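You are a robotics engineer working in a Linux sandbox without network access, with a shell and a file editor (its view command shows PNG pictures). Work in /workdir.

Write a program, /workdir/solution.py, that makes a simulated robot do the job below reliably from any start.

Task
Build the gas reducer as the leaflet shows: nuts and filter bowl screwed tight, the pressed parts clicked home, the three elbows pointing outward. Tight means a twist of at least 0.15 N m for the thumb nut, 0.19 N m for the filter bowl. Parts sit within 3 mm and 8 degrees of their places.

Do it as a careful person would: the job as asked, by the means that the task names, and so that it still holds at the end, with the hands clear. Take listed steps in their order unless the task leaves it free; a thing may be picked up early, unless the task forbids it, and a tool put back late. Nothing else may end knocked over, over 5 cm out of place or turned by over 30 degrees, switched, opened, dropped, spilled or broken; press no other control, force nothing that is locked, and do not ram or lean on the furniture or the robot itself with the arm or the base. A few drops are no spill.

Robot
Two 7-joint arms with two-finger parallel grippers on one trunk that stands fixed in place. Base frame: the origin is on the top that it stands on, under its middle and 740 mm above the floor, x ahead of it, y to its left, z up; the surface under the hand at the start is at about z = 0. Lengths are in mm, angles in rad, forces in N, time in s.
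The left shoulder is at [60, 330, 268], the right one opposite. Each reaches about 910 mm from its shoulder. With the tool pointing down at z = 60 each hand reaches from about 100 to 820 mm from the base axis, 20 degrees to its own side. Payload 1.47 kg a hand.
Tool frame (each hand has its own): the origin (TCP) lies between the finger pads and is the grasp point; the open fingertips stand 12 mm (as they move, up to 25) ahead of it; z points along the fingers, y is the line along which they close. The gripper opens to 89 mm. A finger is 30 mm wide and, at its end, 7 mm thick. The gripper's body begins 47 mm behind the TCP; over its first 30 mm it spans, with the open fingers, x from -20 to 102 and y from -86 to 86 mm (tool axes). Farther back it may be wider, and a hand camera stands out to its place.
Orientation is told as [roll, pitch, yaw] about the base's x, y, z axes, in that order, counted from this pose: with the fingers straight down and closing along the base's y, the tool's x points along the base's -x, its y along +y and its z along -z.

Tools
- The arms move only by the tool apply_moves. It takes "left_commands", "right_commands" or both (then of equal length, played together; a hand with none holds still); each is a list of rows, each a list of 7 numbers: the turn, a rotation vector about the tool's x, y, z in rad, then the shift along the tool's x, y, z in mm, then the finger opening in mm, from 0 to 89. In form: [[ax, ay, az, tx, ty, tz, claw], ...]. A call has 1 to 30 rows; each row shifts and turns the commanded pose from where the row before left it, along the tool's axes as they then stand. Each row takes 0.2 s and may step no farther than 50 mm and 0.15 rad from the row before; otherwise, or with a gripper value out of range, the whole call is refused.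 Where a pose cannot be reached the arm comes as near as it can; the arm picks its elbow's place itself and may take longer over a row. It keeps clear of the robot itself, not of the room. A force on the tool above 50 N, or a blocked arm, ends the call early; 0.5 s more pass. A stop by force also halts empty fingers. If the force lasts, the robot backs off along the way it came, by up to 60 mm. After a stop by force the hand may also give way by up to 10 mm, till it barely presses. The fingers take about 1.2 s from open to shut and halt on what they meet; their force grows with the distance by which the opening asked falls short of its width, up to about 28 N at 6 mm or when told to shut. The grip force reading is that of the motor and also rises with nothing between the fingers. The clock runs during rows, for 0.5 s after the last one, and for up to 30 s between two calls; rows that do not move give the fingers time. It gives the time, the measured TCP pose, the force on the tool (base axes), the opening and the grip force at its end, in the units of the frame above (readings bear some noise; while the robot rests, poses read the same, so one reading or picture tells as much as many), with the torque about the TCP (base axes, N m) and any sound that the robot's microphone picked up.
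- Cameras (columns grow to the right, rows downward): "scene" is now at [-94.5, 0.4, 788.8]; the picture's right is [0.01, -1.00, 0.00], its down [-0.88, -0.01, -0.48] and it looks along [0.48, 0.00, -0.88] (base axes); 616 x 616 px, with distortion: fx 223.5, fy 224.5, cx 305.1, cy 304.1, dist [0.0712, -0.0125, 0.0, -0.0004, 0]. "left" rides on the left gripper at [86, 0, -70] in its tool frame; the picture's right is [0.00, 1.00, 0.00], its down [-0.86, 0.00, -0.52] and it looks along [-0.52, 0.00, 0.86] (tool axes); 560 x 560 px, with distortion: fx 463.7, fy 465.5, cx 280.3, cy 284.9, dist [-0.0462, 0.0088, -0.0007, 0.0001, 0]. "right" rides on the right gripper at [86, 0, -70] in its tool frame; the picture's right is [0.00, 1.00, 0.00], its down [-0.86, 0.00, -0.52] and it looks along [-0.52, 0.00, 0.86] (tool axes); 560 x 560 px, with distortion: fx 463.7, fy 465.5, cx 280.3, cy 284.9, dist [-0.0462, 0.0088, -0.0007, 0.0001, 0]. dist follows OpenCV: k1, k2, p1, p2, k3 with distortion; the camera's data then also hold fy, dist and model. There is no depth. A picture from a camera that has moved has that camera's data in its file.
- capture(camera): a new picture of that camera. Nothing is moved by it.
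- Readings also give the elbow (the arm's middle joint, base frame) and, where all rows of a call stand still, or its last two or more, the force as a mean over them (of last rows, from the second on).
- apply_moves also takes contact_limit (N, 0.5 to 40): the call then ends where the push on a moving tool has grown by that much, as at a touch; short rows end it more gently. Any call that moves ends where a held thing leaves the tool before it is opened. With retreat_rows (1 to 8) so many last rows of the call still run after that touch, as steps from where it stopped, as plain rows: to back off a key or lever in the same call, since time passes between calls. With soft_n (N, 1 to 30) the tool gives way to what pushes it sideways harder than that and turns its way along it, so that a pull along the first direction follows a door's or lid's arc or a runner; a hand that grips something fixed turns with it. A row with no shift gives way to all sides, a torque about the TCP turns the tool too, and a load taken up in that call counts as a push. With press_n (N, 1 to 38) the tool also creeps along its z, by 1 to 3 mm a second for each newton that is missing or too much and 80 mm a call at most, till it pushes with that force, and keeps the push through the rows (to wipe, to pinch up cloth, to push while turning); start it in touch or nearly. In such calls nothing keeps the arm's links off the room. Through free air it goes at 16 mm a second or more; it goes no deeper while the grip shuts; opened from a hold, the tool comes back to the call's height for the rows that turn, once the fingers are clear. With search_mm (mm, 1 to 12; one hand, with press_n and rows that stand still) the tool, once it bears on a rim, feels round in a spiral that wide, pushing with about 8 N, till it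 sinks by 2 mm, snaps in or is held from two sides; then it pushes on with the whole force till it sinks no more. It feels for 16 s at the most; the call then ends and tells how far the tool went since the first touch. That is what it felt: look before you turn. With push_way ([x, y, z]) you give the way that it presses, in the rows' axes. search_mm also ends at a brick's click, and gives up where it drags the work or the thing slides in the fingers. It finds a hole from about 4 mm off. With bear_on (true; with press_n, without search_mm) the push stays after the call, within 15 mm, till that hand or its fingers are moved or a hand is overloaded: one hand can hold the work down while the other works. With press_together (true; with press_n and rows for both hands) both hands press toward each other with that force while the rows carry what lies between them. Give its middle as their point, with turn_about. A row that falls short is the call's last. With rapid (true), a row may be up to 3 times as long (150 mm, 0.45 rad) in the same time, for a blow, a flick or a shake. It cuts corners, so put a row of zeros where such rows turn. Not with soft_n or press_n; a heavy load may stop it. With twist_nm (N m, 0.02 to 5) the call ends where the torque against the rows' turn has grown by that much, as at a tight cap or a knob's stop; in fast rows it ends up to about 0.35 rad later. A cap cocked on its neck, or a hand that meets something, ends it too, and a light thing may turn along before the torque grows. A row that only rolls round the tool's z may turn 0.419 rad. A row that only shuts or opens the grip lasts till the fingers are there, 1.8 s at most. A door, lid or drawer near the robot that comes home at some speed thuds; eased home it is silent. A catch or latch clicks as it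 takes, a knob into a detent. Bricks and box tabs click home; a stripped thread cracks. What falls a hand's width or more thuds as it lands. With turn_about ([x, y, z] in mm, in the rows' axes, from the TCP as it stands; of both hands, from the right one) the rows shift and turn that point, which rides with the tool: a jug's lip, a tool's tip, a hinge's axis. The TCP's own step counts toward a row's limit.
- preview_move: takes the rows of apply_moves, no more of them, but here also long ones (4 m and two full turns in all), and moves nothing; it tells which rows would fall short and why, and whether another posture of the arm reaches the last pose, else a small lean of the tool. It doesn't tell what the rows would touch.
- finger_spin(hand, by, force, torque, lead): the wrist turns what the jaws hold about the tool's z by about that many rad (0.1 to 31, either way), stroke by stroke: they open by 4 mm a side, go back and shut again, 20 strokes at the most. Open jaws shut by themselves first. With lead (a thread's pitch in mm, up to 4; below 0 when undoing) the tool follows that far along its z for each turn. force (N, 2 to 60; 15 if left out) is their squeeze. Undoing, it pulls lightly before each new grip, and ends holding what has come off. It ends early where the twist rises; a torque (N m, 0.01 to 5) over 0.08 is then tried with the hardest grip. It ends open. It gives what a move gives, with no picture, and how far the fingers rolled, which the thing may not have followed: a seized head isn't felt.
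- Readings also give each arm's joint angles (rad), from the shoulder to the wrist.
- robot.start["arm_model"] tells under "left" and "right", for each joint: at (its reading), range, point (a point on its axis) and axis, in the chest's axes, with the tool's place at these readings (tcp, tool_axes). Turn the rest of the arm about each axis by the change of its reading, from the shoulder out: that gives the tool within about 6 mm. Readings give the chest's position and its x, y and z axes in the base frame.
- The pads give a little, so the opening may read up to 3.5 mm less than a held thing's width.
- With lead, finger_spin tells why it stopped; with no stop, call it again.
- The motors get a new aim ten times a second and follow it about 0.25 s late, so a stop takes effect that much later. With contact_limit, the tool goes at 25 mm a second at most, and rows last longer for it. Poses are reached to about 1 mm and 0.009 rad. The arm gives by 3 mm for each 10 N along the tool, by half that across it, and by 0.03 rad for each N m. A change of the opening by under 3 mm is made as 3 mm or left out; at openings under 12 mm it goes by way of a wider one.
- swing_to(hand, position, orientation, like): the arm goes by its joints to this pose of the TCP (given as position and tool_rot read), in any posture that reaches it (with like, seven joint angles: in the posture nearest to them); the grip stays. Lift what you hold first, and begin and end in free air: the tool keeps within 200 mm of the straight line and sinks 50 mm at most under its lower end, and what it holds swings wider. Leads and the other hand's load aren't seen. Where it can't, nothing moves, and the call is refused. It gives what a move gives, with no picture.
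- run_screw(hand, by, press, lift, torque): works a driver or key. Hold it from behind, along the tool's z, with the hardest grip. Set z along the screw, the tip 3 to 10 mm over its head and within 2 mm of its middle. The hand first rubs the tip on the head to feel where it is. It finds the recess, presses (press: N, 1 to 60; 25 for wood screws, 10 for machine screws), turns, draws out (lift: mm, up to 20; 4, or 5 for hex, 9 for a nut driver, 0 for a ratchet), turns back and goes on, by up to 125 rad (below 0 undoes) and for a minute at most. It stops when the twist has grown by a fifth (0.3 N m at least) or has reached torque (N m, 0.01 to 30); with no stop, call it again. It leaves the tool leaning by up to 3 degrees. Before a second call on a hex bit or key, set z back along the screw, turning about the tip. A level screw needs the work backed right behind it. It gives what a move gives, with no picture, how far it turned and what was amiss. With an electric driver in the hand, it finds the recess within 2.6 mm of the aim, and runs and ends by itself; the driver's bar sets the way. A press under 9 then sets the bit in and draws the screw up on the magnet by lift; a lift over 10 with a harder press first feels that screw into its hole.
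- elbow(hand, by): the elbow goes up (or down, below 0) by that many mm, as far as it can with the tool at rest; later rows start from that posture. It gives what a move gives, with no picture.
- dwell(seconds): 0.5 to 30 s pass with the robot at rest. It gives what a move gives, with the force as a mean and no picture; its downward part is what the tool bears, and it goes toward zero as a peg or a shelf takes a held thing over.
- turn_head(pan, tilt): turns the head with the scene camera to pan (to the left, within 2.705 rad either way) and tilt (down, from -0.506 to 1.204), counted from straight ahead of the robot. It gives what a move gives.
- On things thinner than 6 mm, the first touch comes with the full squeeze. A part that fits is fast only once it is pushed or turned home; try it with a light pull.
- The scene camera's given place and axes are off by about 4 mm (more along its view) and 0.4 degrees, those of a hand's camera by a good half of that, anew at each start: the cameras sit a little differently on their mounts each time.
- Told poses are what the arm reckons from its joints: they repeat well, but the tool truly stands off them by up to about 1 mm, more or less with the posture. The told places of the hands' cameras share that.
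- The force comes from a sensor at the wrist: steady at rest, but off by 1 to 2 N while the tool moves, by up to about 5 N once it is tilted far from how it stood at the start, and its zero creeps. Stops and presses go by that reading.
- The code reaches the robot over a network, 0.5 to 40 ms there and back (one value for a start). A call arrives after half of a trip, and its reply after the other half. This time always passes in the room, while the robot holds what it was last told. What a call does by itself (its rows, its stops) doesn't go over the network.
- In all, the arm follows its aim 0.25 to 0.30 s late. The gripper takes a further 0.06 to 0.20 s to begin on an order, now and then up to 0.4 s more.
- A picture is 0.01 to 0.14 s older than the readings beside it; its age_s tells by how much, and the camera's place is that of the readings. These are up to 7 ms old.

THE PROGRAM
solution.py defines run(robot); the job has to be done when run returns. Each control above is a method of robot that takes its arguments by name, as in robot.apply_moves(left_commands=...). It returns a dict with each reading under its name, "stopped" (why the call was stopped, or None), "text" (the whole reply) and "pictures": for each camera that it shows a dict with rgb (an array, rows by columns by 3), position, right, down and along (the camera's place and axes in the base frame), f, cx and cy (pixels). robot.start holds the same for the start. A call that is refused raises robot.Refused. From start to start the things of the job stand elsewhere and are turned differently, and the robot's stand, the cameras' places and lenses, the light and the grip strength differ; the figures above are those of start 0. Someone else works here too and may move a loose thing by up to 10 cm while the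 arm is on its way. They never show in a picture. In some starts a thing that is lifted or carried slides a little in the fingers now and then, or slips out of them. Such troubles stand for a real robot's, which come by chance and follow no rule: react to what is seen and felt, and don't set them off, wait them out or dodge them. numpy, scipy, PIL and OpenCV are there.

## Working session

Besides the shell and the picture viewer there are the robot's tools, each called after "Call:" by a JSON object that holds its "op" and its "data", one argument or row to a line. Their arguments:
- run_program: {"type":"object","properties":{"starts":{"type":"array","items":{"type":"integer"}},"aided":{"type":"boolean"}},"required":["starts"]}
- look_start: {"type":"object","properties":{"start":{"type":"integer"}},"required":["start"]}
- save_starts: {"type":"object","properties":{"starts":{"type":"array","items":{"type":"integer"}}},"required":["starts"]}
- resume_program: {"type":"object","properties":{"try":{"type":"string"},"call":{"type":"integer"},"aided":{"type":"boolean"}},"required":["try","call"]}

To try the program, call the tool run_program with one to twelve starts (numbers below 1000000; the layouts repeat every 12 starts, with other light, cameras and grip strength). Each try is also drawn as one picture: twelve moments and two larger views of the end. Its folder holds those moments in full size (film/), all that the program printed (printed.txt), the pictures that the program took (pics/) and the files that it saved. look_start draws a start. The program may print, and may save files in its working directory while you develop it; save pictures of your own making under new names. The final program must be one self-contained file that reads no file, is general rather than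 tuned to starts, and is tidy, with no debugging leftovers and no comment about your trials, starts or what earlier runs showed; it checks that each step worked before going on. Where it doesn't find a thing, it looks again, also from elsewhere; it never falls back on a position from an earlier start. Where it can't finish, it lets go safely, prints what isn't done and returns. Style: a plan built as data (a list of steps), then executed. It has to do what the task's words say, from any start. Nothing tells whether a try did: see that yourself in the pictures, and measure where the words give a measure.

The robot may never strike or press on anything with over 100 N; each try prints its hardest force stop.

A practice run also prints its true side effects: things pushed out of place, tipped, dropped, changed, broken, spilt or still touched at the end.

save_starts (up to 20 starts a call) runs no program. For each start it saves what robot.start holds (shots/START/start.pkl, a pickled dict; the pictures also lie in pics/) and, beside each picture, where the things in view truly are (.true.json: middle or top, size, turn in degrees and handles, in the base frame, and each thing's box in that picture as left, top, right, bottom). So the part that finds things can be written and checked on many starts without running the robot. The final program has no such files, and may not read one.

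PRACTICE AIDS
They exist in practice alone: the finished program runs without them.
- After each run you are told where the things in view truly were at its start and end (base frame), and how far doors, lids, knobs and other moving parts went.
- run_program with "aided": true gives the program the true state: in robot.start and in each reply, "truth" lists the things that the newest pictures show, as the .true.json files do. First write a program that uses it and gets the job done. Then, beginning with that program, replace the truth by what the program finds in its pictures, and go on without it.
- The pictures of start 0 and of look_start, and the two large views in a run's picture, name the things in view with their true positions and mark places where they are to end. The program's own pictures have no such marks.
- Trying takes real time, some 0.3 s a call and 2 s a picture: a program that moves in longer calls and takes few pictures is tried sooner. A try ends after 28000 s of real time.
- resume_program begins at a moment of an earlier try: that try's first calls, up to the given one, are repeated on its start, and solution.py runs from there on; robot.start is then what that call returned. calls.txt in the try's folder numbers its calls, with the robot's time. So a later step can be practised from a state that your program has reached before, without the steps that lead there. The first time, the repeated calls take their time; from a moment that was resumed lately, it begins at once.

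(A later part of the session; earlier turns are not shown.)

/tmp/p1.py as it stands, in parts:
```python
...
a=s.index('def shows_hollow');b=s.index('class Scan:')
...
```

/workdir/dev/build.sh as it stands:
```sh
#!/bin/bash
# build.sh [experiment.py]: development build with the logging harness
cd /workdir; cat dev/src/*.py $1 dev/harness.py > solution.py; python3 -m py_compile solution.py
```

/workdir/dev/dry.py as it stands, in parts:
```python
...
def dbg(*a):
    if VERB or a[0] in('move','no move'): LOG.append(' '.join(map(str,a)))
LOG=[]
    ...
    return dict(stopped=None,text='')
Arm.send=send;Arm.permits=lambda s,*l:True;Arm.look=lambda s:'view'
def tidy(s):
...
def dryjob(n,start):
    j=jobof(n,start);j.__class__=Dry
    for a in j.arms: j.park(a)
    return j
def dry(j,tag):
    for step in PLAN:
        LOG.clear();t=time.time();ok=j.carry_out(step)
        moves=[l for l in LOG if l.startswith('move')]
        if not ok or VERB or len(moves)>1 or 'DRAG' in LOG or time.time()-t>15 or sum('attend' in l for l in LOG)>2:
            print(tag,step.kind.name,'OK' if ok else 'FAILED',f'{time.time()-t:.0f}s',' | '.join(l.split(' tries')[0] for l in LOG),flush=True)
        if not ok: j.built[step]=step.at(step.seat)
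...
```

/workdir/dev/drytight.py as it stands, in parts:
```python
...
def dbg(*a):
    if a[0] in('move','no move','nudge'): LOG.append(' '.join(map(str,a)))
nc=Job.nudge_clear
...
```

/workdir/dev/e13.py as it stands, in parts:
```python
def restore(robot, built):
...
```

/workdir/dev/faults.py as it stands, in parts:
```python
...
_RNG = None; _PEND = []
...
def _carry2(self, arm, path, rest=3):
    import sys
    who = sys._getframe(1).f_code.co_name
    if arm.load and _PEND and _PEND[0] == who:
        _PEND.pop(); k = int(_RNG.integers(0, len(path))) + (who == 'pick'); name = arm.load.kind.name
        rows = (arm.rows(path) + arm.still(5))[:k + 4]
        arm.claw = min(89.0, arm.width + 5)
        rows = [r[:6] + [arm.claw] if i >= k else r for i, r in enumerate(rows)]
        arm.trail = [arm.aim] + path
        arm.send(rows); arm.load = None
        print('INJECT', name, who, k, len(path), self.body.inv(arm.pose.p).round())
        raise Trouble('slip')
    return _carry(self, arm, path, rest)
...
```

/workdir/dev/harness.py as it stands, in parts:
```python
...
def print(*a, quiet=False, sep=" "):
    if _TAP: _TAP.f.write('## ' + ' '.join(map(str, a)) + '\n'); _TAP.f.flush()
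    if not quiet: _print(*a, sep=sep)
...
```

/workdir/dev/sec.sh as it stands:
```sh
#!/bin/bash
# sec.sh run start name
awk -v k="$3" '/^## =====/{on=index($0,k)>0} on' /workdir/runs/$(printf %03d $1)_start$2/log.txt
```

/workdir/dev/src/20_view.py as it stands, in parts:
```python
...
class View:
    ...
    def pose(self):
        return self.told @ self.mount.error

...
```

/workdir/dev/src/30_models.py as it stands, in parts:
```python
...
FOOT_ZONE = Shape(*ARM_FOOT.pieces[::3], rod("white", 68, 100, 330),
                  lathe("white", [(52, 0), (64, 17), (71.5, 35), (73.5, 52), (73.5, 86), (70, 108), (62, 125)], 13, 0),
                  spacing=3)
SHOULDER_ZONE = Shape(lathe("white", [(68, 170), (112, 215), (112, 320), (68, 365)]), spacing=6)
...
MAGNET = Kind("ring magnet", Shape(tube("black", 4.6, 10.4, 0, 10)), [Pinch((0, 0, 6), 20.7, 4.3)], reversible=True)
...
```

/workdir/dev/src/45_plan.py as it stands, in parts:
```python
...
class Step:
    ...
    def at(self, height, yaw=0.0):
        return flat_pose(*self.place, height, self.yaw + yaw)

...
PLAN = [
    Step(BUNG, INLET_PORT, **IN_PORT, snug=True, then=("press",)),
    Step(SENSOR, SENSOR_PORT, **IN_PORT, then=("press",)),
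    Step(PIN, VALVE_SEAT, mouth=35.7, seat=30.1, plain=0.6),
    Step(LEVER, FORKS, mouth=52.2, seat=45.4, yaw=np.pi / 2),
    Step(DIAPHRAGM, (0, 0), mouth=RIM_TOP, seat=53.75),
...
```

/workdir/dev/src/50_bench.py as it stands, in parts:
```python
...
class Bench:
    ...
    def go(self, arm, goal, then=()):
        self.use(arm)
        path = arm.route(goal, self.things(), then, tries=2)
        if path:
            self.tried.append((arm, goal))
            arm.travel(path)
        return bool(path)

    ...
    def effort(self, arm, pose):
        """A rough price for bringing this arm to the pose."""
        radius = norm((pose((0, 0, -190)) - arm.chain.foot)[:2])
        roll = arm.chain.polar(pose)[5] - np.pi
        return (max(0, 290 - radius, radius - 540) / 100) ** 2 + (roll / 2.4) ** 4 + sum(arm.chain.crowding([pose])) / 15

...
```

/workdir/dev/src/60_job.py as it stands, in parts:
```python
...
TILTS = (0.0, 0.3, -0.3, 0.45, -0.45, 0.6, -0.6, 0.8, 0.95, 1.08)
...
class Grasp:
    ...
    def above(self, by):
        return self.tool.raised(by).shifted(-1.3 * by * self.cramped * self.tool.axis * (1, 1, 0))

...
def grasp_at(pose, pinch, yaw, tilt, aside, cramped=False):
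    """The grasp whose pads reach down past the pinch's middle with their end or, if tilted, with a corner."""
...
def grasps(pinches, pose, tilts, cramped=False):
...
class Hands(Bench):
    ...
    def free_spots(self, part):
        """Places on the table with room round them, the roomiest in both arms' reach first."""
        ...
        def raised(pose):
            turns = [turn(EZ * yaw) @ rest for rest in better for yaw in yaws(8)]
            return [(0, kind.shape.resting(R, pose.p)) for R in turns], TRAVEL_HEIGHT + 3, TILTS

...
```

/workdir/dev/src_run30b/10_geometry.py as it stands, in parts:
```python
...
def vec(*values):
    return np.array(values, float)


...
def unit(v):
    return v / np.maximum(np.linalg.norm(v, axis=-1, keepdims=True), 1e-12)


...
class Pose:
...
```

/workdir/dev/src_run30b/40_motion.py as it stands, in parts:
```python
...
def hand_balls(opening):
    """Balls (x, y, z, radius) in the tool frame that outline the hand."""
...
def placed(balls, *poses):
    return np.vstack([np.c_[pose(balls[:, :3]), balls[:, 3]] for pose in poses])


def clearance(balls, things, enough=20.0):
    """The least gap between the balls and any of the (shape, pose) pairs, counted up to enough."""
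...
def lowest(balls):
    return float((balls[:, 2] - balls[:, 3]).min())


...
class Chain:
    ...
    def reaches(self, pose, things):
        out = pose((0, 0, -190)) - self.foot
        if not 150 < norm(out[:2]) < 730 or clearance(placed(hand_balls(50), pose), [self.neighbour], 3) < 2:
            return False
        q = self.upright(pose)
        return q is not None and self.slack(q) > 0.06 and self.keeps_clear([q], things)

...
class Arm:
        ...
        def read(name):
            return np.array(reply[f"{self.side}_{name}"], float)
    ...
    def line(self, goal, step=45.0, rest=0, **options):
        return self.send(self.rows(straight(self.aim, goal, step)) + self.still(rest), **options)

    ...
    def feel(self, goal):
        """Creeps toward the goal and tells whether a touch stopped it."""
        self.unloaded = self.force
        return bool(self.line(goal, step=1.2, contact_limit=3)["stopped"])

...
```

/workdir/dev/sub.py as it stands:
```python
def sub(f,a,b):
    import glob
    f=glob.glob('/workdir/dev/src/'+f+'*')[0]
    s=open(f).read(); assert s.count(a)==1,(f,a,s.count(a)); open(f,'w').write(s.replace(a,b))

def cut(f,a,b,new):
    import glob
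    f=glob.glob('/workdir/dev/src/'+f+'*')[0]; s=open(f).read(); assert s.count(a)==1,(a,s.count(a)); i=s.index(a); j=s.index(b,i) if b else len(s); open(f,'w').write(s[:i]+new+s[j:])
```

```bash
cd /workdir && cat > /tmp/t1.py <<'E'
import sys
exec(open('/workdir/dev/dry.py').read())
j=dryjob(30,55)
for step in PLAN:
    if step.kind is MAGNET: break
    p=min((p for p in j.loose if p.kind is step.kind),key=lambda p:0); j.loose.remove(p); j.built[step]=step.at(step.seat)
part=next(p for p in j.loose if p.kind is MAGNET)
print([(a.side,a.chain.foot) for a in j.arms], FOOT_ZONE.half, FOOT_ZONE.middle, SHOULDER_ZONE.half, SHOULDER_ZONE.middle)
things=j.things(without=part)
cramped = clearance(placed(MAGNET.shape.balls, part.pose), j.trunk, 40) < 40
print('cramped',cramped)
for g in grasps(MAGNET.pinches,part.pose,TILTS,cramped):
    w=g.pinch.width
    for g.opening in (w+14,w+8):
        balls = placed(hand_balls(round(g.opening)), *map(g.above, (0, 12, 30, 60)))
        room=clearance(balls,things,7); rt=clearance(balls,j.trunk,30)
        if room>4: break
    if rt>-3:
        print(round(g.tool.yaw,2),g.tilt,'room',round(room,1),'trunk',round(rt,1),'low',round(lowest(balls[balls[:,3]>8])),[(a.side,a.chain.reaches(g.tool,things),a.chain.reaches(g.lifted,things),round(j.effort(a,g.tool),1)) for a in j.arms])
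print(j.free_spots(part))
E
OMP_NUM_THREADS=1 python3 /tmp/t1.py | awk '/True/||NR<3||/array/' | cut -c1-220; sed -n 1,60p dev/src/30_models.py | grep -n "ZONE\|POLE\|ARM_" 
```

```text
[('left', array([ 60.07, 329.99,   0.  ])), ('right', array([  59.93, -330.01,    0.  ]))] [ 90.81  73.61 165.  ] [ -4.2   0.  165. ] [112.16 112.16  97.5 ] [  0.    0.  267.5]
cramped True
0.0 0.8 room -2.7 trunk -2.7 low 46 [('left', np.False_, np.False_, np.float64(2.3)), ('right', True, False, np.float64(6.0))]
0.0 0.95 room -2.5 trunk -2.5 low 31 [('left', np.False_, np.False_, np.float64(2.1)), ('right', True, False, np.float64(5.3))]
0.0 1.08 room -2.7 trunk -2.7 low 16 [('left', np.False_, np.False_, np.float64(2.1)), ('right', np.False_, True, np.float64(4.9))]
0.52 0.8 room -3.0 trunk -3.0 low 46 [('left', np.False_, True, np.float64(1.4)), ('right', False, False, np.float64(9.2))]
-4.19 -0.6 room -2.9 trunk -2.9 low 27 [('left', False, True, np.float64(0.9)), ('right', True, True, np.float64(5.1))]
-3.93 -0.6 room -2.6 trunk -2.6 low 27 [('left', False, True, np.float64(0.7)), ('right', True, True, np.float64(4.4))]
-3.67 -0.45 room 0.1 trunk 0.1 low 46 [('left', np.False_, False, np.float64(1.2)), ('right', True, True, np.float64(5.1))]
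-3.67 -0.6 room -0.9 trunk -0.9 low 27 [('left', False, True, np.float64(0.7)), ('right', True, True, np.float64(4.2))]
-3.4 -0.45 room 1.1 trunk 1.1 low 46 [('left', np.False_, False, np.float64(1.1)), ('right', True, True, np.float64(5.2))]
-3.4 -0.6 room -0.0 trunk -0.0 low 27 [('left', False, True, np.float64(0.6)), ('right', True, True, np.float64(4.4))]
-3.14 -0.45 room -2.5 trunk -2.5 low 46 [('left', np.False_, False, np.float64(1.2)), ('right', True, True, np.float64(5.7))]
-3.14 -0.6 room -1.9 trunk -1.9 low 27 [('left', False, True, np.float64(0.7)), ('right', True, True, np.float64(5.0))]
-2.88 -0.45 room -2.3 trunk -2.3 low 46 [('left', np.False_, False, np.float64(1.3)), ('right', True, True, np.float64(6.4))]
-2.88 -0.6 room -2.9 trunk -2.9 low 27 [('left', False, True, np.float64(0.8)), ('right', True, False, np.float64(6.0))]
-1.31 0.8 room -3.0 trunk -3.0 low 46 [('left', np.False_, True, np.float64(1.3)), ('right', True, False, np.float64(5.0))]
-1.31 0.95 room -2.9 trunk -2.9 low 31 [('left', np.False_, np.False_, np.float64(1.1)), ('right', True, False, np.float64(4.3))]
-1.31 1.08 room -3.0 trunk -3.0 low 16 [('left', np.False_, np.False_, np.float64(1.0)), ('right', True, False, np.float64(3.7))]
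-1.05 0.8 room -3.0 trunk -3.0 low 46 [('left', np.False_, np.False_, np.float64(1.5)), ('right', True, False, np.float64(4.5))]
-1.05 0.95 room -3.7 trunk -2.9 low 31 [('left', np.False_, np.False_, np.float64(1.3)), ('right', True, False, np.float64(3.7))]
-1.05 1.08 room -13.3 trunk -2.8 low 16 [('left', np.False_, np.False_, np.float64(1.2)), ('right', True, False, np.float64(3.1))]
-0.79 0.8 room -2.7 trunk -2.7 low 46 [('left', np.False_, np.False_, np.float64(1.9)), ('right', True, False, np.float64(4.2))]
-0.79 0.95 room -2.6 trunk -2.6 low 31 [('left', np.False_, np.False_, np.float64(1.8)), ('right', True, False, np.float64(3.3))]
-0.79 1.08 room -10.5 trunk -2.3 low 16 [('left', np.False_, np.False_, np.float64(1.7)), ('right', True, True, np.float64(2.7))]
-0.52 0.8 room -2.6 trunk -2.6 low 46 [('left', np.False_, np.False_, np.float64(2.5)), ('right', True, False, np.float64(4.3))]
-0.52 0.95 room -2.7 trunk -2.7 low 31 [('left', np.False_, np.False_, np.float64(2.4)), ('right', True, False, np.float64(3.4))]
-0.52 1.08 room -9.2 trunk -2.3 low 16 [('left', np.False_, np.False_, np.float64(2.3)), ('right', True, True, np.float64(2.7))]
-0.26 0.95 room -2.9 trunk -2.9 low 31 [('left', np.False_, np.False_, np.float64(2.9)), ('right', True, False, np.float64(4.1))]
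[array([165., 105.,   0.]), array([ 480., -350.,    0.]), array([375., 350.,   0.]), array([480., 420.,   0.]), array([ 375., -350.,    0.]), array([445., -70.,   0.])]
39:ARM_FOOT = Shape(rod("white", 66, 0, 15), rod("white", 52, 15, 200), rod("white", 95, 200, 330),
42:FOOT_ZONE = Shape(*ARM_FOOT.pieces[::3], rod("white", 68, 100, 330),
45:SHOULDER_ZONE = Shape(lathe("white", [(68, 170), (112, 215), (112, 320), (68, 365)]), spacing=6)
46:ARM_LINK = Shape(lathe("white", [(80 * np.sin(a), -80 * np.cos(a)) for a in yaws(12)[:7]], sides=12), spacing=15)
47:HEAD_POLE = Shape(rod("grey", 51, 0, 60), rod("slate", 34, 60, 85), brick("slate", -35, 74, -27, 27, 85, 120),
```

```bash
cd /workdir && sed -n 1,58p dev/src/30_models.py; for s in 7 19 31 43 55; do for d in runs/0[23]*_start$s; do [ -f $d/log.txt ] && { echo $d; awk '/^## =====/{on=index($0,"ring magnet")>0} on' $d/log.txt | grep '^## \(move\|no move\|ring\|seen\)' | cut -c1-150 | head -8; }; done; done
```

```text
# ---------------------------------------------------------------- what stands on the table

# The body's frame: origin on the table under the middle of its rim, x toward the leaflet, y toward the filter.
STUDS = [(38.8, 38.8), (-38.8, -38.8), (-38.8, 38.8), (38.8, -38.8)]
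INLET_PORT, SENSOR_PORT, GAS_PORT = (71.75, 18.8), (71.75, -17.0), (-71.7, 0.0)
WATER_PORTS = [(21.9, -79.6), (-21.9, -79.6)]
VALVE_SEAT, FORKS, FILTER_POST = (0.0, 16.9), (0.0, -12.0), (0.0, 87.4)
PLATE_TOP, PORT_TOP, RIM_TOP = 6.4, 40.8, 58.5

BODY = Shape(
    brick("blue", -91.5, 91.5, -111.4, 121.3, 0, PLATE_TOP),
    *(rod("grey", 8, PLATE_TOP, 12, x, y, drawn=False) for x in (-79, 79) for y in (-99, 109)),
    rod("grey", 44, PLATE_TOP, 29.5, drawn=False),
    lathe("grey", [(0, 30), (47.65, 30), (47.65, RIM_TOP), (38.2, RIM_TOP), (36.7, 57), (36.7, 53.75),
                   (30.7, 53.75), (30.7, 30.1), (0, 30.1)]),
    *(rod("grey", 10.35, PLATE_TOP, RIM_TOP, *stud) for stud in STUDS),
    *(rod("grey", 2.9, RIM_TOP, 72, *stud, bevel=1) for stud in STUDS),
    *(brick("grey", 7.05 * side, 12.9 * side, -19.9, -4.1, 30.1, 45.8, drawn=False) for side in (-1, 1)),
    *(brick("grey", 7.05 * side, 12.9 * side, y, y + 3.4, 45.8, 52.6) for side in (-1, 1) for y in (-19.9, -7.5)),
    lathe("brass", [(11.85, 30.1), (11.85, 35.7), (7.7, 35.7), (6.45, 34.2), (6.45, 30.1)], *VALVE_SEAT),
    *(lathe("grey", [(11.15, 29), (11.15, PORT_TOP), (7.15, PORT_TOP), (5.85, 39.2), (5.85, 29)], *port)
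      for port in (INLET_PORT, SENSOR_PORT, GAS_PORT, *WATER_PORTS)),
    *(brick("grey", *sides, PLATE_TOP, 29, drawn=False) for sides in
      ((-34.35, 34.35, -91.5, -35), (-83.2, -35, -12.7, 12.7), (35, 84.7, -30.9, 30.9), (-18.4, 18.4, 35, 87.4))),
    brick("brass", -8, 8, 107, 119, 10, 26, drawn=False),
    rod("grey", 20.95, PLATE_TOP, 32, *FILTER_POST),
    rod("brass", 14.6, 32, 37.8, *FILTER_POST, bevel=1),
    rod("grey", 3.75, 37.8, 75.5, *FILTER_POST, bevel=1.3),
    spacing=3)

BLOCK_TOP = 14.0
BLOCK_HOLES = [(25.8, 0), (-25.8, 0), (25.8, 57.3), (-25.8, 57.3), (-25.8, -57.3)]
BLOCK = Shape(brick("slate", -51.6, 51.6, -90, 90, 0, BLOCK_TOP),
              *(lathe("slate", [(8, BLOCK_TOP), (5.85, BLOCK_TOP), (5.85, 5)], *hole) for hole in BLOCK_HOLES),
              spacing=3)

LEAFLET = Shape(wedge("white", 0, 150, 210, 0, 262), spacing=7)

ARM_FOOT = Shape(rod("white", 66, 0, 15), rod("white", 52, 15, 200), rod("white", 95, 200, 330),
                 brick("white", -95, 0, -25, 25, 0, 60), spacing=6)
# The robot keeps its hands out of these two: the room round each arm's foot, and round the other arm's shoulder.
FOOT_ZONE = Shape(*ARM_FOOT.pieces[::3], rod("white", 68, 100, 330),
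                  lathe("white", [(52, 0), (64, 17), (71.5, 35), (73.5, 52), (73.5, 86), (70, 108), (62, 125)], 13, 0),
                  spacing=3)
SHOULDER_ZONE = Shape(lathe("white", [(68, 170), (112, 215), (112, 320), (68, 365)]), spacing=6)
ARM_LINK = Shape(lathe("white", [(80 * np.sin(a), -80 * np.cos(a)) for a in yaws(12)[:7]], sides=12), spacing=15)
HEAD_POLE = Shape(rod("grey", 51, 0, 60), rod("slate", 34, 60, 85), brick("slate", -35, 74, -27, 27, 85, 120),
                  rod("slate", 26, 0, 420).at(Pose((5, 0, 110), turn(EY * -0.35))), spacing=5)

ALONG_X, ALONG_Y = turn(EY * np.pi / 2), turn(EX * np.pi / 2)


def stem(colour):
    return lathe(colour, [(0, 0), (4.3, 0), (5.4, 1.1), (5.4, 9)])


def elbow(colour, barb):
    return Shape(stem(colour), rod(colour, 9.1, 9, 32.9, bevel=2.2),
runs/020_start7
runs/021_start7
runs/022_start7
runs/031_start7
runs/023_start31
## seen filter bowl[217. 234.]-0 ring magnet[153. 301.]1
## move right yaw -3.67 tilt -0.6 open 34.7 to [345. 188.  65.] yaw -3.93 tries 1 price 13.0 effort 4.8 sprawl 0.33 0.25
## ring magnet: the right arm was stopped: stopped in row 4 (right hand): the arm was blocked (arm near the robot's body); the commanded pose is now t
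## seen filter bowl[217. 234.]-0? ring magnet[152. 300.]1
## move right yaw -3.67 tilt -0.6 open 34.7 to [345. 188.  65.] yaw -3.93 tries 1 price 13.0 effort 4.8 sprawl 0.32 0.24
## ring magnet: the right arm was stopped: stopped in row 4 (right hand): the arm was blocked (arm near the robot's body); the commanded pose is now t
## seen filter bowl[217. 234.]-0 ring magnet[153. 300.]1
## move right yaw -3.67 tilt -0.6 open 34.7 to [345. 188.  65.] yaw -3.93 tries 1 price 13.0 effort 4.8 sprawl 0.32 0.24
runs/028_start43
## seen filter bowl[218. 235.]-0 ring magnet[153. 301.]1
## no move 0
## move right yaw -3.4 tilt -0.45 open 28.7 to [165. 106.   0.] yaw -2.36 tries 1 price 17.0 effort 5.1 sprawl 0.48 0.49
## seen filter bowl[217. 234.]-0? ring magnet[166. 106.]1
## move right yaw -1.05 tilt 0.0 open 34.7 to [345. 188.  64.] yaw -1.05 tries 1 price 3.5 effort 0.3 sprawl 0.35 0.54
runs/030_start55
## seen filter bowl[217. 234.]-0 ring magnet[152. 301.]1?
## no move 0
## no move 0
## no move 0
## ring magnet: the ring magnet cannot be reached from above
## seen filter bowl[217. 234.]-0? ring magnet[152. 301.]1
## no move 0
## move right yaw -3.4 tilt -0.45 open 28.7 to [165. 106.   0.] yaw -2.36 tries 1 price 18.2 effort 5.2 sprawl 0.51 0.53
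```

```bash
cd /workdir && dev/sec.sh 30 55 "ring magnet" | cut -c1-200 | sed -n 1,50p | grep -v preview; cat dev/mkstate.py; cat dev/e13.py | tail -20
```

```text
## ===== ring magnet
495 t1423.8 apply_moves {'left':(17,[0.02,-0.01,-2.06,-99.22,-444.05,-206.78],51.0)} -> [376.1,623.1,330.1] [0.001,-0.003,-2.389] [-0.4,0.2,-1.1] [-0.03,-0.04,0.02] 51.2 0.0 q[-0.3,-0.2,-0.4,1.9,-0.1,
497 t1431.2 apply_moves {'right':(30,[-0.02,-0.32,-0.32,-594.88,-689.22,379.27],89.0)} -> [238.8,263.9,108.1] [-0.014,-0.292,2.741] [0.3,0.0,-0.7] [-0.01,0.06,0.04] 88.4 0.0 q[0.7,0.7,0.6,1.6,-0.1,0.9
498 t1433.1 apply_moves {'right':(3,[-0.02,-0.01,-0.01,-38.75,0.2,19.29],89.0)} -> [198.6,282.0,100.7] [0.002,-0.302,2.747] [1.2,0.3,-0.6] [-0.05,0.17,0.05] 88.4 0.0 q[0.8,0.8,0.6,1.5,-0.1,0.9,1.7] 
499 tNone capture {'camera':'right'} -> #99 
## seen filter bowl[217. 234.]-0 ring magnet[152. 301.]1?
## no move 0
## no move 0
## no move 0
## ring magnet: the ring magnet cannot be reached from above
## ===== ring magnet
507 t1445.7 apply_moves {'right':(6,[0.12,0.0,0.37,-0.52,20.07,1.15],89.0)} -> [187.2,264.7,99.5] [-0.007,-0.3,2.356] [0.6,0.4,-0.6] [-0.07,0.09,0.05] 88.4 0.0 q[0.8,0.6,0.6,1.8,-0.1,0.7,2.1] 
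508 tNone capture {'camera':'right'} -> #100 
## seen filter bowl[217. 234.]-0? ring magnet[152. 301.]1
## no move 0
## move right yaw -3.4 tilt -0.45 open 28.7 to [165. 106.   0.] yaw -2.36 tries 1 price 18.2 effort 5.2 sprawl 0.51 0.53
511 t1457.6 apply_moves {'right':(8,[-0.19,-0.15,-0.49,-8.35,-23.07,9.71],28.7)} -> [190.7,290.2,92.9] [0.006,-0.452,2.88] [0.7,-0.2,-0.9] [0.02,0.12,0.02] 28.8 0.1 q[0.7,0.9,0.7,1.4,-0.1,1.0,1.6] 
512 tNone capture {'camera':'right'} -> #101 
## there [-0.08  0.11  0.  ] 0.85 0.74
513 t1458.7 apply_moves {'right':(1,[0.01,0.0,0.0,-1.15,-0.24,11.66],28.7)} -> [184.7,292.7,83.4] [-0.003,-0.449,2.885] [0.5,0.7,-0.5] [-0.09,0.07,0.07] 28.8 0.1 q[0.7,0.9,0.7,1.4,-0.1,1.0,1.6] 
514 t1462.2 apply_moves {'right':(5,[0.0,0.0,0.0,-3.87,0.0,59.84],28.7),'contact_limit':6} -> [156.2,299.6,30.9] [-0.005,-0.447,2.887] [0.4,0.1,-0.4] [-0.02,0.05,0.03] 28.8 0.0 q[0.8,1.0,0.7,1.5,-0.1,
515 tNone capture {'camera':'right'} -> #102 
## there [-0.95  0.18  0.  ] 0.73 0.64
## between [152.04 300.65   5.27] up [-0.  0.  1.] off [-0.12  0.01  0.18]
516 t1464.2 apply_moves {'right':(3,[0.0,0.0,0.0,0.0,0.0,0.0],12.7)} -> [156.2,299.6,30.9] [-0.005,-0.447,2.887] [0.3,0.2,-0.4] [-0.02,0.04,0.03] 20.4 22.0 q[0.8,1.0,0.7,1.5,-0.1,0.9,1.6] 
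## width -0.3
517 t1465.7 apply_moves {'right':(4,[-0.0,-0.0,0.01,5.14,-0.08,-74.39],12.7)} -> [191.7,290.6,95.1] [0.0,-0.454,2.875] [0.2,0.5,-0.8] [-0.08,0.04,0.05] 20.4 21.9 q[0.7,0.9,0.7,1.4,-0.1,1.0,1.6] 
519 t1468.9 apply_moves {'right':(13,[-0.42,0.0,-0.97,-53.68,163.49,22.44],12.7)} -> [167.6,108.9,95.6] [0.002,-0.45,-2.356] [0.6,-0.5,-0.6] [0.03,0.09,-0.06] 20.4 22.5 q[0.4,0.6,0.9,1.9,-0.3,1.3,0.7]
520 tNone capture {'camera':'right'} -> #103 
## hold [0.13 0.1  0.33] [ 0.02 -0.37  0.  ] 0.69
## hold [-0.76 -0.13  1.33] [-0.03 -1.18  0.  ] 0.78
521 t1469.7 apply_moves {'right':(1,[-0.0,0.01,-0.0,-0.06,0.23,0.03],12.7)} -> [167.3,108.7,95.4] [0.0,-0.438,-2.356] [1.0,-0.2,-0.7] [-0.02,0.15,-0.06] 20.4 21.7 q[0.4,0.6,1.0,1.9,-0.3,1.3,0.7] 
522 t1472.6 apply_moves {'right':(2,[0.0,0.0,0.0,25.83,-0.02,54.88],12.7),'contact_limit':5} -> [167.1,108.8,35.0] [0.0,-0.438,-2.356] [0.3,-0.5,-0.3] [0.04,0.03,-0.04] 20.4 21.8 q[0.5,0.7,0.9,1.9,-0.
523 t1474.3 apply_moves {'right':(8,[0.0,0.0,0.0,3.83,-0.0,8.14],12.7),'contact_limit':3} -> [167.0,108.9,30.8] [0.0,-0.438,-2.356] [0.6,0.3,0.0] [-0.04,0.07,-0.02] 20.0 21.3 q[0.5,0.7,0.9,1.9,-0.4,1.
524 t1475.6 apply_moves {'right':(3,[0.0,0.0,0.0,0.0,0.0,0.0],29.0)} -> [167.0,108.9,30.7] [0.0,-0.438,-2.356] [0.6,-0.1,-0.2] [-0.02,0.07,-0.03] 29.2 0.1 q[0.5,0.7,0.9,1.9,-0.4,1.1,0.7] 
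525 t1478.4 apply_moves {'right':(9,[0.0,0.0,0.0,-22.05,0.0,-47.09],49.0)} -> [167.0,109.0,83.2] [0.0,-0.436,-2.355] [0.3,-0.9,-0.3] [0.1,0.04,-0.06] 49.2 0.1 q[0.4,0.6,0.9,1.9,-0.3,1.2,0.7] 
527 t1480.2 apply_moves {'right':(6,[0.0,0.44,0.0,8.14,0.15,-30.17],89.0)} -> [179.1,119.9,109.7] [-0.003,-0.005,-2.353] [0.7,0.0,-0.4] [-0.02,0.1,0.01] 88.8 0.1 q[0.3,0.3,1.0,2.2,-0.3,0.8,0.8] 
"""mkstate.py RUN START: prints restore(robot, n_built) for resume experiments."""
exec(open('/workdir/dev/tools.py').read())
n,s=map(int,sys.argv[1:3]); S=load(rundir(n,s)+'/state.pkl'); r=Run(n,s)
P=lambda p:f'Pose({np.array(p[0]).tolist()},{np.array(p[1]).tolist()})'
print('def restore(robot, built):\n    job = Job(robot)')
print(f'    job.outline = np.array({S["outline"].tolist()}, np.float32)')
print('    job.fixtures = {'+','.join(f'{k}:{P(v)}' for k,v in S['fixtures'].items())+'}')
for i,h in enumerate(('left','right')): print(f'    job.arms[{i}].mount.error = {P((r.mounts[h].error.p,r.mounts[h].error.R))}')
print('    KN = {k.name: k for k in KINDS}')
print('    job.loose = ['+','.join(f'Part(KN["{k}"],{P(p)},{{KN["{k}"]:1.}},{w})' for k,p,w in S['loose'])+']')
print('    job.loose = [p for p in job.loose if any(s.kind is p.kind for s in PLAN[built:])]')
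print('    job.built = {s: s.at(s.seat) for s in PLAN[:built]}\n    return job')
def restore(robot, built):
    job = Job(robot)
    job.outline = np.array([[-70.0, 589.9998168945312], [-70.0, -599.9999389648438], [744.9998779296875, -599.9999389648438], [744.9998779296875, 589.9998168945312]], np.float32)
    job.fixtures = {BODY:Pose([345.41919373332513, -0.6657142120150932, 0.18392655534560667],[[0.9999965812152307, -0.0026148724350787277, 0.0], [0.002614872435078729, 0.9999965812152303, 0.0], [0.0, 0.0, 1.0]]),BLOCK:Pose([262.73722380994343, -249.58032734402244, 0.0],[[0.9999938939343763, -0.00349458065631658, 0.0], [0.0034945806563165824, 0.9999938939343762, 0.0], [0.0, 0.0, 1.0]]),LEAFLET:Pose([528.1340273435216, -58.890987611436586, 0.0],[[0.9998695303266355, -0.01615309024282224, 0.0], [0.01615309024282223, 0.9998695303266355, 0.0], [0.0, 0.0, 1.0]])}
    job.arms[0].mount.error = Pose([1.0256682549619014, 0.009443116608106336, -1.418154034692836],[[0.9999945988733034, -0.0026132945062130064, -0.0019932175106500806], [0.0026153933267556127, 0.9999960274427362, 0.001051102512776796], [0.0019904627520572252, -0.0010563098834150133, 0.9999974611305086]])
    job.arms[1].mount.error = Pose([-2.3131289252651173, -2.5309401708124155, 0.5788640334060337],[[0.9999731244861539, 0.006120109806453253, 0.004036652246084474], [-0.006111574122446519, 0.9999790694817132, -0.0021235018795101165], [-0.0040495638215375775, 0.0020987745098974193, 0.9999895980351055]])
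    KN = {k.name: k for k in KINDS}
    job.loose = [Part(KN["water elbow"],Pose([464.4628264029598, -356.6729281640545, 9.118136499591975],[[-0.38900669329523047, -0.03254953964307036, 0.9206597200054615], [0.917453660839992, 0.07676653080497887, 0.39036608454048016], [-0.08338208910076302, 0.9965176502286311, 6.123233995736766e-17]]),{KN["water elbow"]:1.},True),Part(KN["temperature sensor"],Pose([51.4659317431626, -163.42097443830454, 9.280155417133278],[[-0.04177586863615198, -0.18777267687537938, 0.9813236971655933], [-0.00798522766061285, 0.9822125135721235, 0.18760281000438045], [-0.9990950970447725, 1.177215894407417e-06, -0.042532188513066255]]),{KN["temperature sensor"]:1.},True),Part(KN["inlet bung"],Pose([162.68133043878373, -225.6743798410563, 8.799999999993048],[[-8.533763134380633e-07, 0.6788235041228089, 0.7343014709570604], [-9.231198956612043e-07, 0.7343014709564801, -0.6788235041233456], [-0.9999999999992099, -1.257140196677639e-06, 6.123233995736766e-17]]),{KN["inlet bung"]:1.},True),Part(KN["diaphragm"],Pose([292.564886128315, 343.96414443972697, 0.0],[[1.0, 0.0, 0.0], [0.0, 1.0, 0.0], [0.0, 0.0, 1.0]]),{KN["diaphragm"]:1.},True),Part(KN["valve pin"],Pose([209.00501354899606, 299.356070687425, 0.0],[[1.0, 0.0, 0.0], [0.0, 1.0, 0.0], [0.0, 0.0, 1.0]]),{KN["valve pin"]:1.},True),Part(KN["filter element"],Pose([467.2213290572721, -62.639732932655484, 0.0],[[1.0, 0.0, 0.0], [0.0, 1.0, 0.0], [0.0, 0.0, 1.0]]),{KN["filter element"]:1.},True),Part(KN["adjuster cap"],Pose([427.94406688579323, -160.75998201745367, 0.0],[[1.0, 0.0, 0.0], [0.0, 1.0, 0.0], [0.0, 0.0, 1.0]]),{KN["adjuster cap"]:1.},True),Part(KN["thumb nut"],Pose([482.94517356182257, -164.82050234359397, 0.0],[[1.0, 0.0, 0.0], [0.0, 1.0, 0.0], [0.0, 0.0, 1.0]]),{KN["thumb nut"]:1.},True),Part(KN["ring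 magnet"],Pose([276.32200247127537, 229.24738468943286, 0.0],[[1.0, 0.0, 0.0], [0.0, 1.0, 0.0], [0.0, 0.0, 1.0]]),{KN["ring magnet"]:1.},True),Part(KN["gas elbow"],Pose([386.8757769304648, -237.23540962995415, 9.07568727768701],[[0.9110346131006607, 0.11682314596562883, 0.3954343008632707], [0.3922227380880702, 0.05029522865959296, -0.9184942643809904], [-0.12718984809813777, 0.9918783910040448, 2.83276944882399e-16]]),{KN["gas elbow"]:1.},True),Part(KN["thumb nut"],Pose([363.70485276937154, -328.72575632450446, 0.0],[[1.0, 0.0, 0.0], [0.0, 1.0, 0.0], [0.0, 0.0, 1.0]]),{KN["thumb nut"]:1.},True),Part(KN["thumb nut"],Pose([146.93524493012075, -79.33482747540471, 0.0],[[1.0, 0.0, 0.0], [0.0, 1.0, 0.0], [0.0, 0.0, 1.0]]),{KN["thumb nut"]:1.},True),Part(KN["spring seat"],Pose([404.94607288201865, 201.46051559872328, 0.0],[[1.0, 0.0, 0.0], [0.0, 1.0, 0.0], [0.0, 0.0, 1.0]]),{KN["spring seat"]:1.},True),Part(KN["water elbow"],Pose([375.3734116426455, -410.98039318790705, 9.118136499591975],[[-0.7297064174612502, -0.06105706758349243, 0.6810290587148042], [0.6786574773278929, 0.05678562565396652, 0.7322563903347158], [-0.08338208910076302, 0.9965176502286311, 6.123233995736766e-17]]),{KN["water elbow"]:1.},True),Part(KN["thumb nut"],Pose([195.05362418745818, -399.694913625376, 0.0],[[1.0, 0.0, 0.0], [0.0, 1.0, 0.0], [0.0, 0.0, 1.0]]),{KN["thumb nut"]:1.},True),Part(KN["filter bowl"],Pose([179.20017974328368, 23.400907859248484, 18.77999999991492],[[-7.344283568485099e-07, 0.2439767169059937, 0.9697810895285766], [-2.9192733673665304e-06, 0.9697810895241826, -0.24397671690709913], [-0.9999999999954692, -3.0102395261438457e-06, -1.6081226496766364e-16]]),{KN["filter bowl"]:1.},True),Part(KN["valve lever"],Pose([293.9928404611547, 154.90041120588762, 0.0],[[-0.999868397556912, 0.016223056647028167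, 0.0], [-0.016223056647028167, -0.9998683975569119, 0.0], [0.0, 0.0, 1.0]]),{KN["valve lever"]:1.},True),Part(KN["cover"],Pose([481.59741314144634, 300.9369611751721, 0.0],[[0.8246533843859293, -0.5656383965227548, 0.0], [0.5656383965227547, 0.8246533843859292, 0.0], [0.0, 0.0, 1.0]]),{KN["cover"]:1.},False),Part(KN["main spring"],Pose([122.00239413906202, 27.36433977531984, 0.0],[[1.0, 0.0, 0.0], [0.0, 1.0, 0.0], [0.0, 0.0, 1.0]]),{KN["main spring"]:1.},False)]
    job.loose = [p for p in job.loose if any(s.kind is p.kind for s in PLAN[built:])]
    job.built = {s: s.at(s.seat) for s in PLAN[:built]}
    return job
def run(robot):
    job = restore(robot, 8); job.upset.add(NUT); job.loose = [p for p in job.loose if p.kind is not NUT]
    print(job.carry_out(PLAN[8]))
    job.stand_back()
```

```bash
cd /workdir && python3 dev/mkstate.py 30 55 > dev/e14.py && cat >> dev/e14.py <<'E'
def run(robot):
    job = restore(robot, 14); arm = job.arms[1]; job.busy=[arm]
    job.loose = [p for p in job.loose if p.kind is not MAGNET]
    foot = job.arms[0].chain.foot
    for yaw, tilt, op in ((-3.4,-0.45,29),(-3.4,-0.6,29),(-3.67,-0.45,35),(-3.14,-0.45,29),(-3.4,-0.3,29),(-3.93,-0.6,29)):
        out = unit(vec(152,301,0)-foot)
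        def G(d): return grasp_at(Pose(foot+out*d), MAGNET.pinches[0], yaw, tilt, 0, True)
        def C(t): return clearance(placed(hand_balls(op), t), job.trunk, 30)
        d = next(d for d in np.arange(140,80,-0.5) if C(G(d).tool) < 3)
        g = G(d); arm.claw = op
        if not job.go(arm, g.above(g.headroom)): print('no go'); continue
        r = arm.line(g.tool, rest=3, contact_limit=6)
        k = 0
        while not r['stopped'] and 'reach' not in r['text'] and k < 14:
            k += 1; r = arm.line(G(d-k).tool, rest=2, contact_limit=4)
        print(yaw, tilt, op, 'd3', d, 'ended', d-k, 'lag', (arm.pose.p-G(d-k).tool.p)@out, 'C', round(C(arm.pose),1), r['stopped'])
        arm.line(g.above(g.headroom), rest=2)
E
dev/build.sh dev/e14.py
```

```text
(no output)
```

Call:
{"op": "resume_program", "data": {
  "try": "030_start55",
  "call": 527,
  "aided": true
}}

```text
start 55: the program ran to its end; ended at 1580 s after 75 calls; force stops 0; side effects: none; picture: runs/033_start55/film.png
truly, at the start (base frame, mm): valve pin middle [376.0, 339.0, 7.0], turned 37.0 degrees; valve lever middle [355.0, 282.0, 4.0], turned 11.0 degrees; diaphragm middle [293.0, 415.0, 11.0], turned 30.0 degrees; main spring middle [424.0, 549.0, 15.0], turned 50.0 degrees; spring seat middle [427.0, 310.0, 7.0], turned 3.0 degrees; reducer cover middle [545.0, 422.0, 27.0], turned -178.0 degrees; filter element middle [200.0, 89.0, 13.0], turned 81.0 degrees; ring magnet middle [152.0, 301.0, 5.0], turned -90.0 degrees; thumb nut middle [401.0, -268.0, 7.0], turned -23.0 degrees; thumb nut middle [481.0, 32.0, 7.0], turned 161.0 degrees; thumb nut middle [387.0, -109.0, 7.0], turned -127.0 degrees; thumb nut middle [372.0, -372.0, 7.0], turned -156.0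 degrees; adjuster cap middle [260.0, -280.0, 7.0], turned -161.0 degrees; filter bowl middle [218.0, 234.0, 19.0], turned 52.0 degrees; water elbow middle [426.0, -165.0, 9.0], turned 50.0 degrees; water elbow middle [521.0, -208.0, 9.0], turned 51.0 degrees
truly, at the end (base frame, mm): valve pin middle [345.0, 117.0, 37.0], turned 23.0 degrees; valve lever middle [346.0, 102.0, 49.0], turned -90.0 degrees; diaphragm middle [346.0, 101.0, 65.0], turned 15.0 degrees; spring seat middle [345.0, 100.0, 90.0], turned -12.0 degrees; reducer cover middle [346.0, 100.0, 86.0], turned 180.0 degrees; ring magnet middle [164.0, 106.0, 5.0], turned -29.0 degrees; thumb nut middle [306.0, 139.0, 73.0], turned -39.0 degrees; thumb nut middle [384.0, 139.0, 73.0], turned 142.0 degrees; thumb nut middle [306.0, 61.0, 73.0], turned -125.0 degrees; filter bowl middle [218.0, 234.0, 19.0], turned 52.0 degrees; water elbow middle [426.0, -165.0, 9.0], turned 50.0 degrees; water elbow middle [521.0, -208.0, 9.0], turned 51.0 degrees; gas elbow middle [156.0, -119.0, 8.0], turned -77.0 degrees; parts plate middle [265.0, -150.0, 7.0], turned -90.0 degrees; leaflet middle [615.0, 89.0, 133.0], turned -88.0 degrees
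-3.4 -0.45 29 d3 98.0 ended 91.0 lag 3.4721077988359834 C -0.2 None
-3.4 -0.6 29 d3 99.0 ended 89.0 lag 3.7528083060566138 C -1.8 None
-3.67 -0.45 35 d3 99.0 ended 91.0 lag 3.922414039212434 C -1.1 None
-3.14 -0.45 29 d3 102.5 ended 95.5 lag 3.4144338656597766 C -0.1 None
-3.4 -0.3 29 d3 102.0 ended 93.0 lag 3.0446258609024444 C -2.2 None
-3.93 -0.6 29 d3 104.5 ended 94.5 lag 3.7352251146945847 C -2.1 None
real 82s, in calls 82s, pictures 0
```

```bash
cd /workdir && grep -n "reach\|block" runs/033_start55/log.txt | cut -c1-420 | head -8; sed -n 3,12p runs/033_start55/log.txt | cut -c1-170
```

```text
1:1 tNone preview_move {'right':(10,[0.21,-0.36,1.05,66.0,-147.78,24.1],29.0)} ->  every row is in reach
10:10 t1494.8 apply_moves {'right':(3,[0.01,0.0,-0.0,-3.24,-0.7,1.22],29.0),'contact_limit':4} -> [154.4,299.9,30.4] [0.007,-0.454,2.88] [0.4,0.5,-0.8] [-0.08,0.08,0.07] 28.8 0.0 q[0.8,1.0,0.7,1.5,-0.1,0.9,1.6] right hand out of reach, approached as far as the arm can: row 1 (row 1: the arm would meet the robot's body; short by 3.0 mm and 0.0 rad)
13:12 tNone preview_move {'right':(2,[-0.0,-0.15,0.0,12.39,0.26,-5.84],29.0)} ->  every row is in reach
25:24 t1512.8 apply_moves {'right':(3,[0.0,-0.01,-0.0,-2.93,-0.41,2.34],29.0),'contact_limit':4} -> [154.8,300.2,31.1] [0.005,-0.592,2.88] [0.6,0.3,-0.6] [-0.05,0.09,0.05] 28.8 0.0 q[0.7,1.0,0.8,1.4,-0.0,0.9,1.5] right hand out of reach, approached as far as the arm can: row 1 (row 1: the arm would meet the robot's body; short by 4.0 mm and 0.017 rad)
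28:26 tNone preview_move {'right':(3,[0.13,0.15,0.23,-11.22,11.45,6.86],35.0)} ->  every row is in reach
38:36 t1528.5 apply_moves {'right':(3,[-0.0,0.01,-0.0,-3.43,1.14,1.56],35.0),'contact_limit':4} -> [154.6,299.4,30.6] [0.0,-0.459,2.612] [0.6,0.3,-1.0] [-0.02,0.12,0.06] 34.8 0.0 q[0.8,0.9,0.7,1.6,-0.1,0.7,1.8] right hand out of reach, approached as far as the arm can: row 1 (row 1: the arm would meet the robot's body; short by 4.0 mm and 0.017 rad)
41:38 tNone preview_move {'right':(5,[-0.23,-0.0,-0.48,2.62,-21.03,-0.83],29.0)} ->  every row is in reach
50:47 t1543.4 apply_moves {'right':(3,[0.0,-0.0,0.0,-2.98,-1.2,1.19],29.0),'contact_limit':4} -> [158.9,300.1,30.5] [0.002,-0.45,-3.14] [0.9,0.0,-0.5] [-0.02,0.14,0.01] 28.8 0.1 q[0.8,1.1,0.7,1.3,-0.2,1.1,1.4] right hand out of reach, approached as far as the arm can: row 1 (row 1: the arm would meet the robot's body; short by 3.0 mm and 0.0 rad)
3 t1487.2 apply_moves {'right':(5,[0.0,-0.0,-0.0,-4.9,-0.4,70.67],29.0),'contact_limit':6} -> [158.1,299.6,31.6] [-0.007,-0.448,2.885] [0.6,-0.2,-0.8] [0.01,0.11,0.01] 28
4 t1488.3 apply_moves {'right':(3,[-0.01,-0.0,0.0,-0.61,0.24,1.27],29.0),'contact_limit':4} -> [157.2,300.4,30.4] [0.007,-0.454,2.88] [0.9,-0.2,-0.9] [0.02,0.16,0.02] 28.
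5 t1489.5 apply_moves {'right':(3,[0.01,0.0,-0.0,-1.06,0.73,0.17],29.0),'contact_limit':4} -> [156.1,300.3,30.5] [-0.007,-0.449,2.885] [0.8,0.1,-1.1] [-0.03,0.15,0.03] 28
6 t1490.6 apply_moves {'right':(3,[-0.01,-0.0,0.0,-0.99,0.3,0.23],29.0),'contact_limit':4} -> [155.1,299.8,31.4] [0.001,-0.445,2.882] [1.0,-0.1,-1.4] [0.03,0.19,0.02] 28.
7 t1491.8 apply_moves {'right':(3,[0.0,-0.0,-0.0,-0.74,-0.48,1.11],29.0),'contact_limit':4} -> [154.4,299.9,30.3] [0.007,-0.454,2.88] [0.4,0.5,-0.8] [-0.07,0.08,0.06] 28.
8 t1492.9 apply_moves {'right':(3,[0.01,0.0,-0.0,-1.48,-0.61,0.25],29.0),'contact_limit':4} -> [154.4,299.9,30.4] [0.007,-0.454,2.88] [0.4,0.6,-0.8] [-0.09,0.08,0.07] 28.
9 t1494.0 apply_moves {'right':(3,[0.01,0.0,-0.0,-2.34,-0.66,0.78],29.0),'contact_limit':4} -> [154.4,299.9,30.4] [0.007,-0.454,2.88] [0.4,0.6,-0.9] [-0.09,0.09,0.07] 28.
10 t1494.8 apply_moves {'right':(3,[0.01,0.0,-0.0,-3.24,-0.7,1.22],29.0),'contact_limit':4} -> [154.4,299.9,30.4] [0.007,-0.454,2.88] [0.4,0.5,-0.8] [-0.08,0.08,0.07] 28.
## -3.4 -0.45 29 d3 98.0 ended 91.0 lag 3.4721077988359834 C -0.2 None
11 t1496.1 apply_moves {'right':(4,[0.01,0.0,-0.0,7.42,-0.09,-72.67],29.0)} -> [191.4,290.7,93.1] [-0.002,-0.451,2.887] [0.9,0.4,-1.1] [-0.06,0.17,0.06] 28.8 0.2 q[0.7,0.
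```

```bash
cd /workdir && python3 - <<'E'
exec(open('dev/sub.py').read())
sub('30','[(52, 0), (64, 17), (71.5, 35), (73.5, 52), (73.5, 86), (70, 108), (62, 125)]','[(50, 0), (62, 17), (69.5, 35), (71.5, 52), (71.5, 86), (68, 108), (60, 125)]')
s=open('dev/faults.py').read()
s=s.replace("k = int(_RNG.integers(0, len(path))) + (who == 'pick')","k = int(_RNG.integers(0, len(path))) + 1 if who == 'pick' else max(0, int(_RNG.integers(-1, len(path) - 1)))")
open('dev/faults.py','w').write(s)
s=open('dev/dry.py').read()
s=s.replace("Arm.send=send;","def feel(s,goal): s.unloaded=s.force; s.line(goal.raised(4)); return True\nArm.feel=feel;Arm.send=send;")
s=s.replace("a[0] in('move','no move')","a[0] in('move','no move','nudge')")
open('dev/dry.py','w').write(s)
E
export OMP_NUM_THREADS=1 && (timeout 560 python3 dev/dry.py 30:57 > /tmp/d1.txt 2>&1 & timeout 560 python3 dev/dry.py 30:55  > /tmp/d2.txt 2>&1; wait); cut -c1-460 /tmp/d1.txt /tmp/d2.txt
```

```text
30:57 inlet bung OK 21s no move 0 | no move 0 | no move 0 | DRAG | nudge right 80 True [ 307.18 -177.73   33.48] -3.14 [ 0.  0. -1.] [48.  0.  0.] | move left yaw 1.3 tilt 0.95 open 31.5 to [417. 118.  36.] yaw -2.37 | attend left open 0 price 0.0 room 11.0
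30:57 temperature sensor OK 8s no move 0 | move right yaw -1.92 tilt 0.0 open 29.6 to [ 445. -228.    9.] yaw -1.57 | move left yaw 1.57 tilt 0.95 open 29.6 to [417.  82.  36.] yaw -4.45 | attend left open 0 price 0.0 room 16.9
30:57 thumb nut OK 5s no move 0 | move left yaw 0.52 tilt 0.3 open 34.1 to [480. 420.   0.] yaw -4.19 | move left yaw -2.62 tilt 0.0 open 34.1 to [307. 139.  72.] yaw -2.62 | attend left open 29 price 0.0 room 4.3
30:57 filter bowl OK 13s no move 0 | move right yaw -0.6 tilt 0.0 open 51.5 to [ 463. -263.   19.] yaw -3.93 | move left yaw -3.93 tilt 0.95 open 51.5 to [346. 187.  37.] yaw -3.15 | attend left open 46 price 0.0 room 5.6
30:57 water elbow OK 6s no move 0 | move right yaw -1.74 tilt 0.0 open 40.9 to [ 448. -226.    9.] yaw -3.84 | move right yaw -2.27 tilt 0.95 open 53.3 to [367.  20.  36.] yaw -3.15 | attend right open 0 price 0.0 room 19.0
30:55 inlet bung OK 11s no move 0 | move right yaw -2.67 tilt -0.3 open 31.5 to [453. -62.   9.] yaw -2.36 | move left yaw -2.36 tilt 0.95 open 31.5 to [416. 119.  37.] yaw -2.36 | attend left open 0 price 0.0 room 11.0
```

```bash
cd /workdir && dev/build.sh dev/faults.py && rm -rf dev/src_run34 && cp -r dev/src dev/src_run34
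```

```text
(no output)
```

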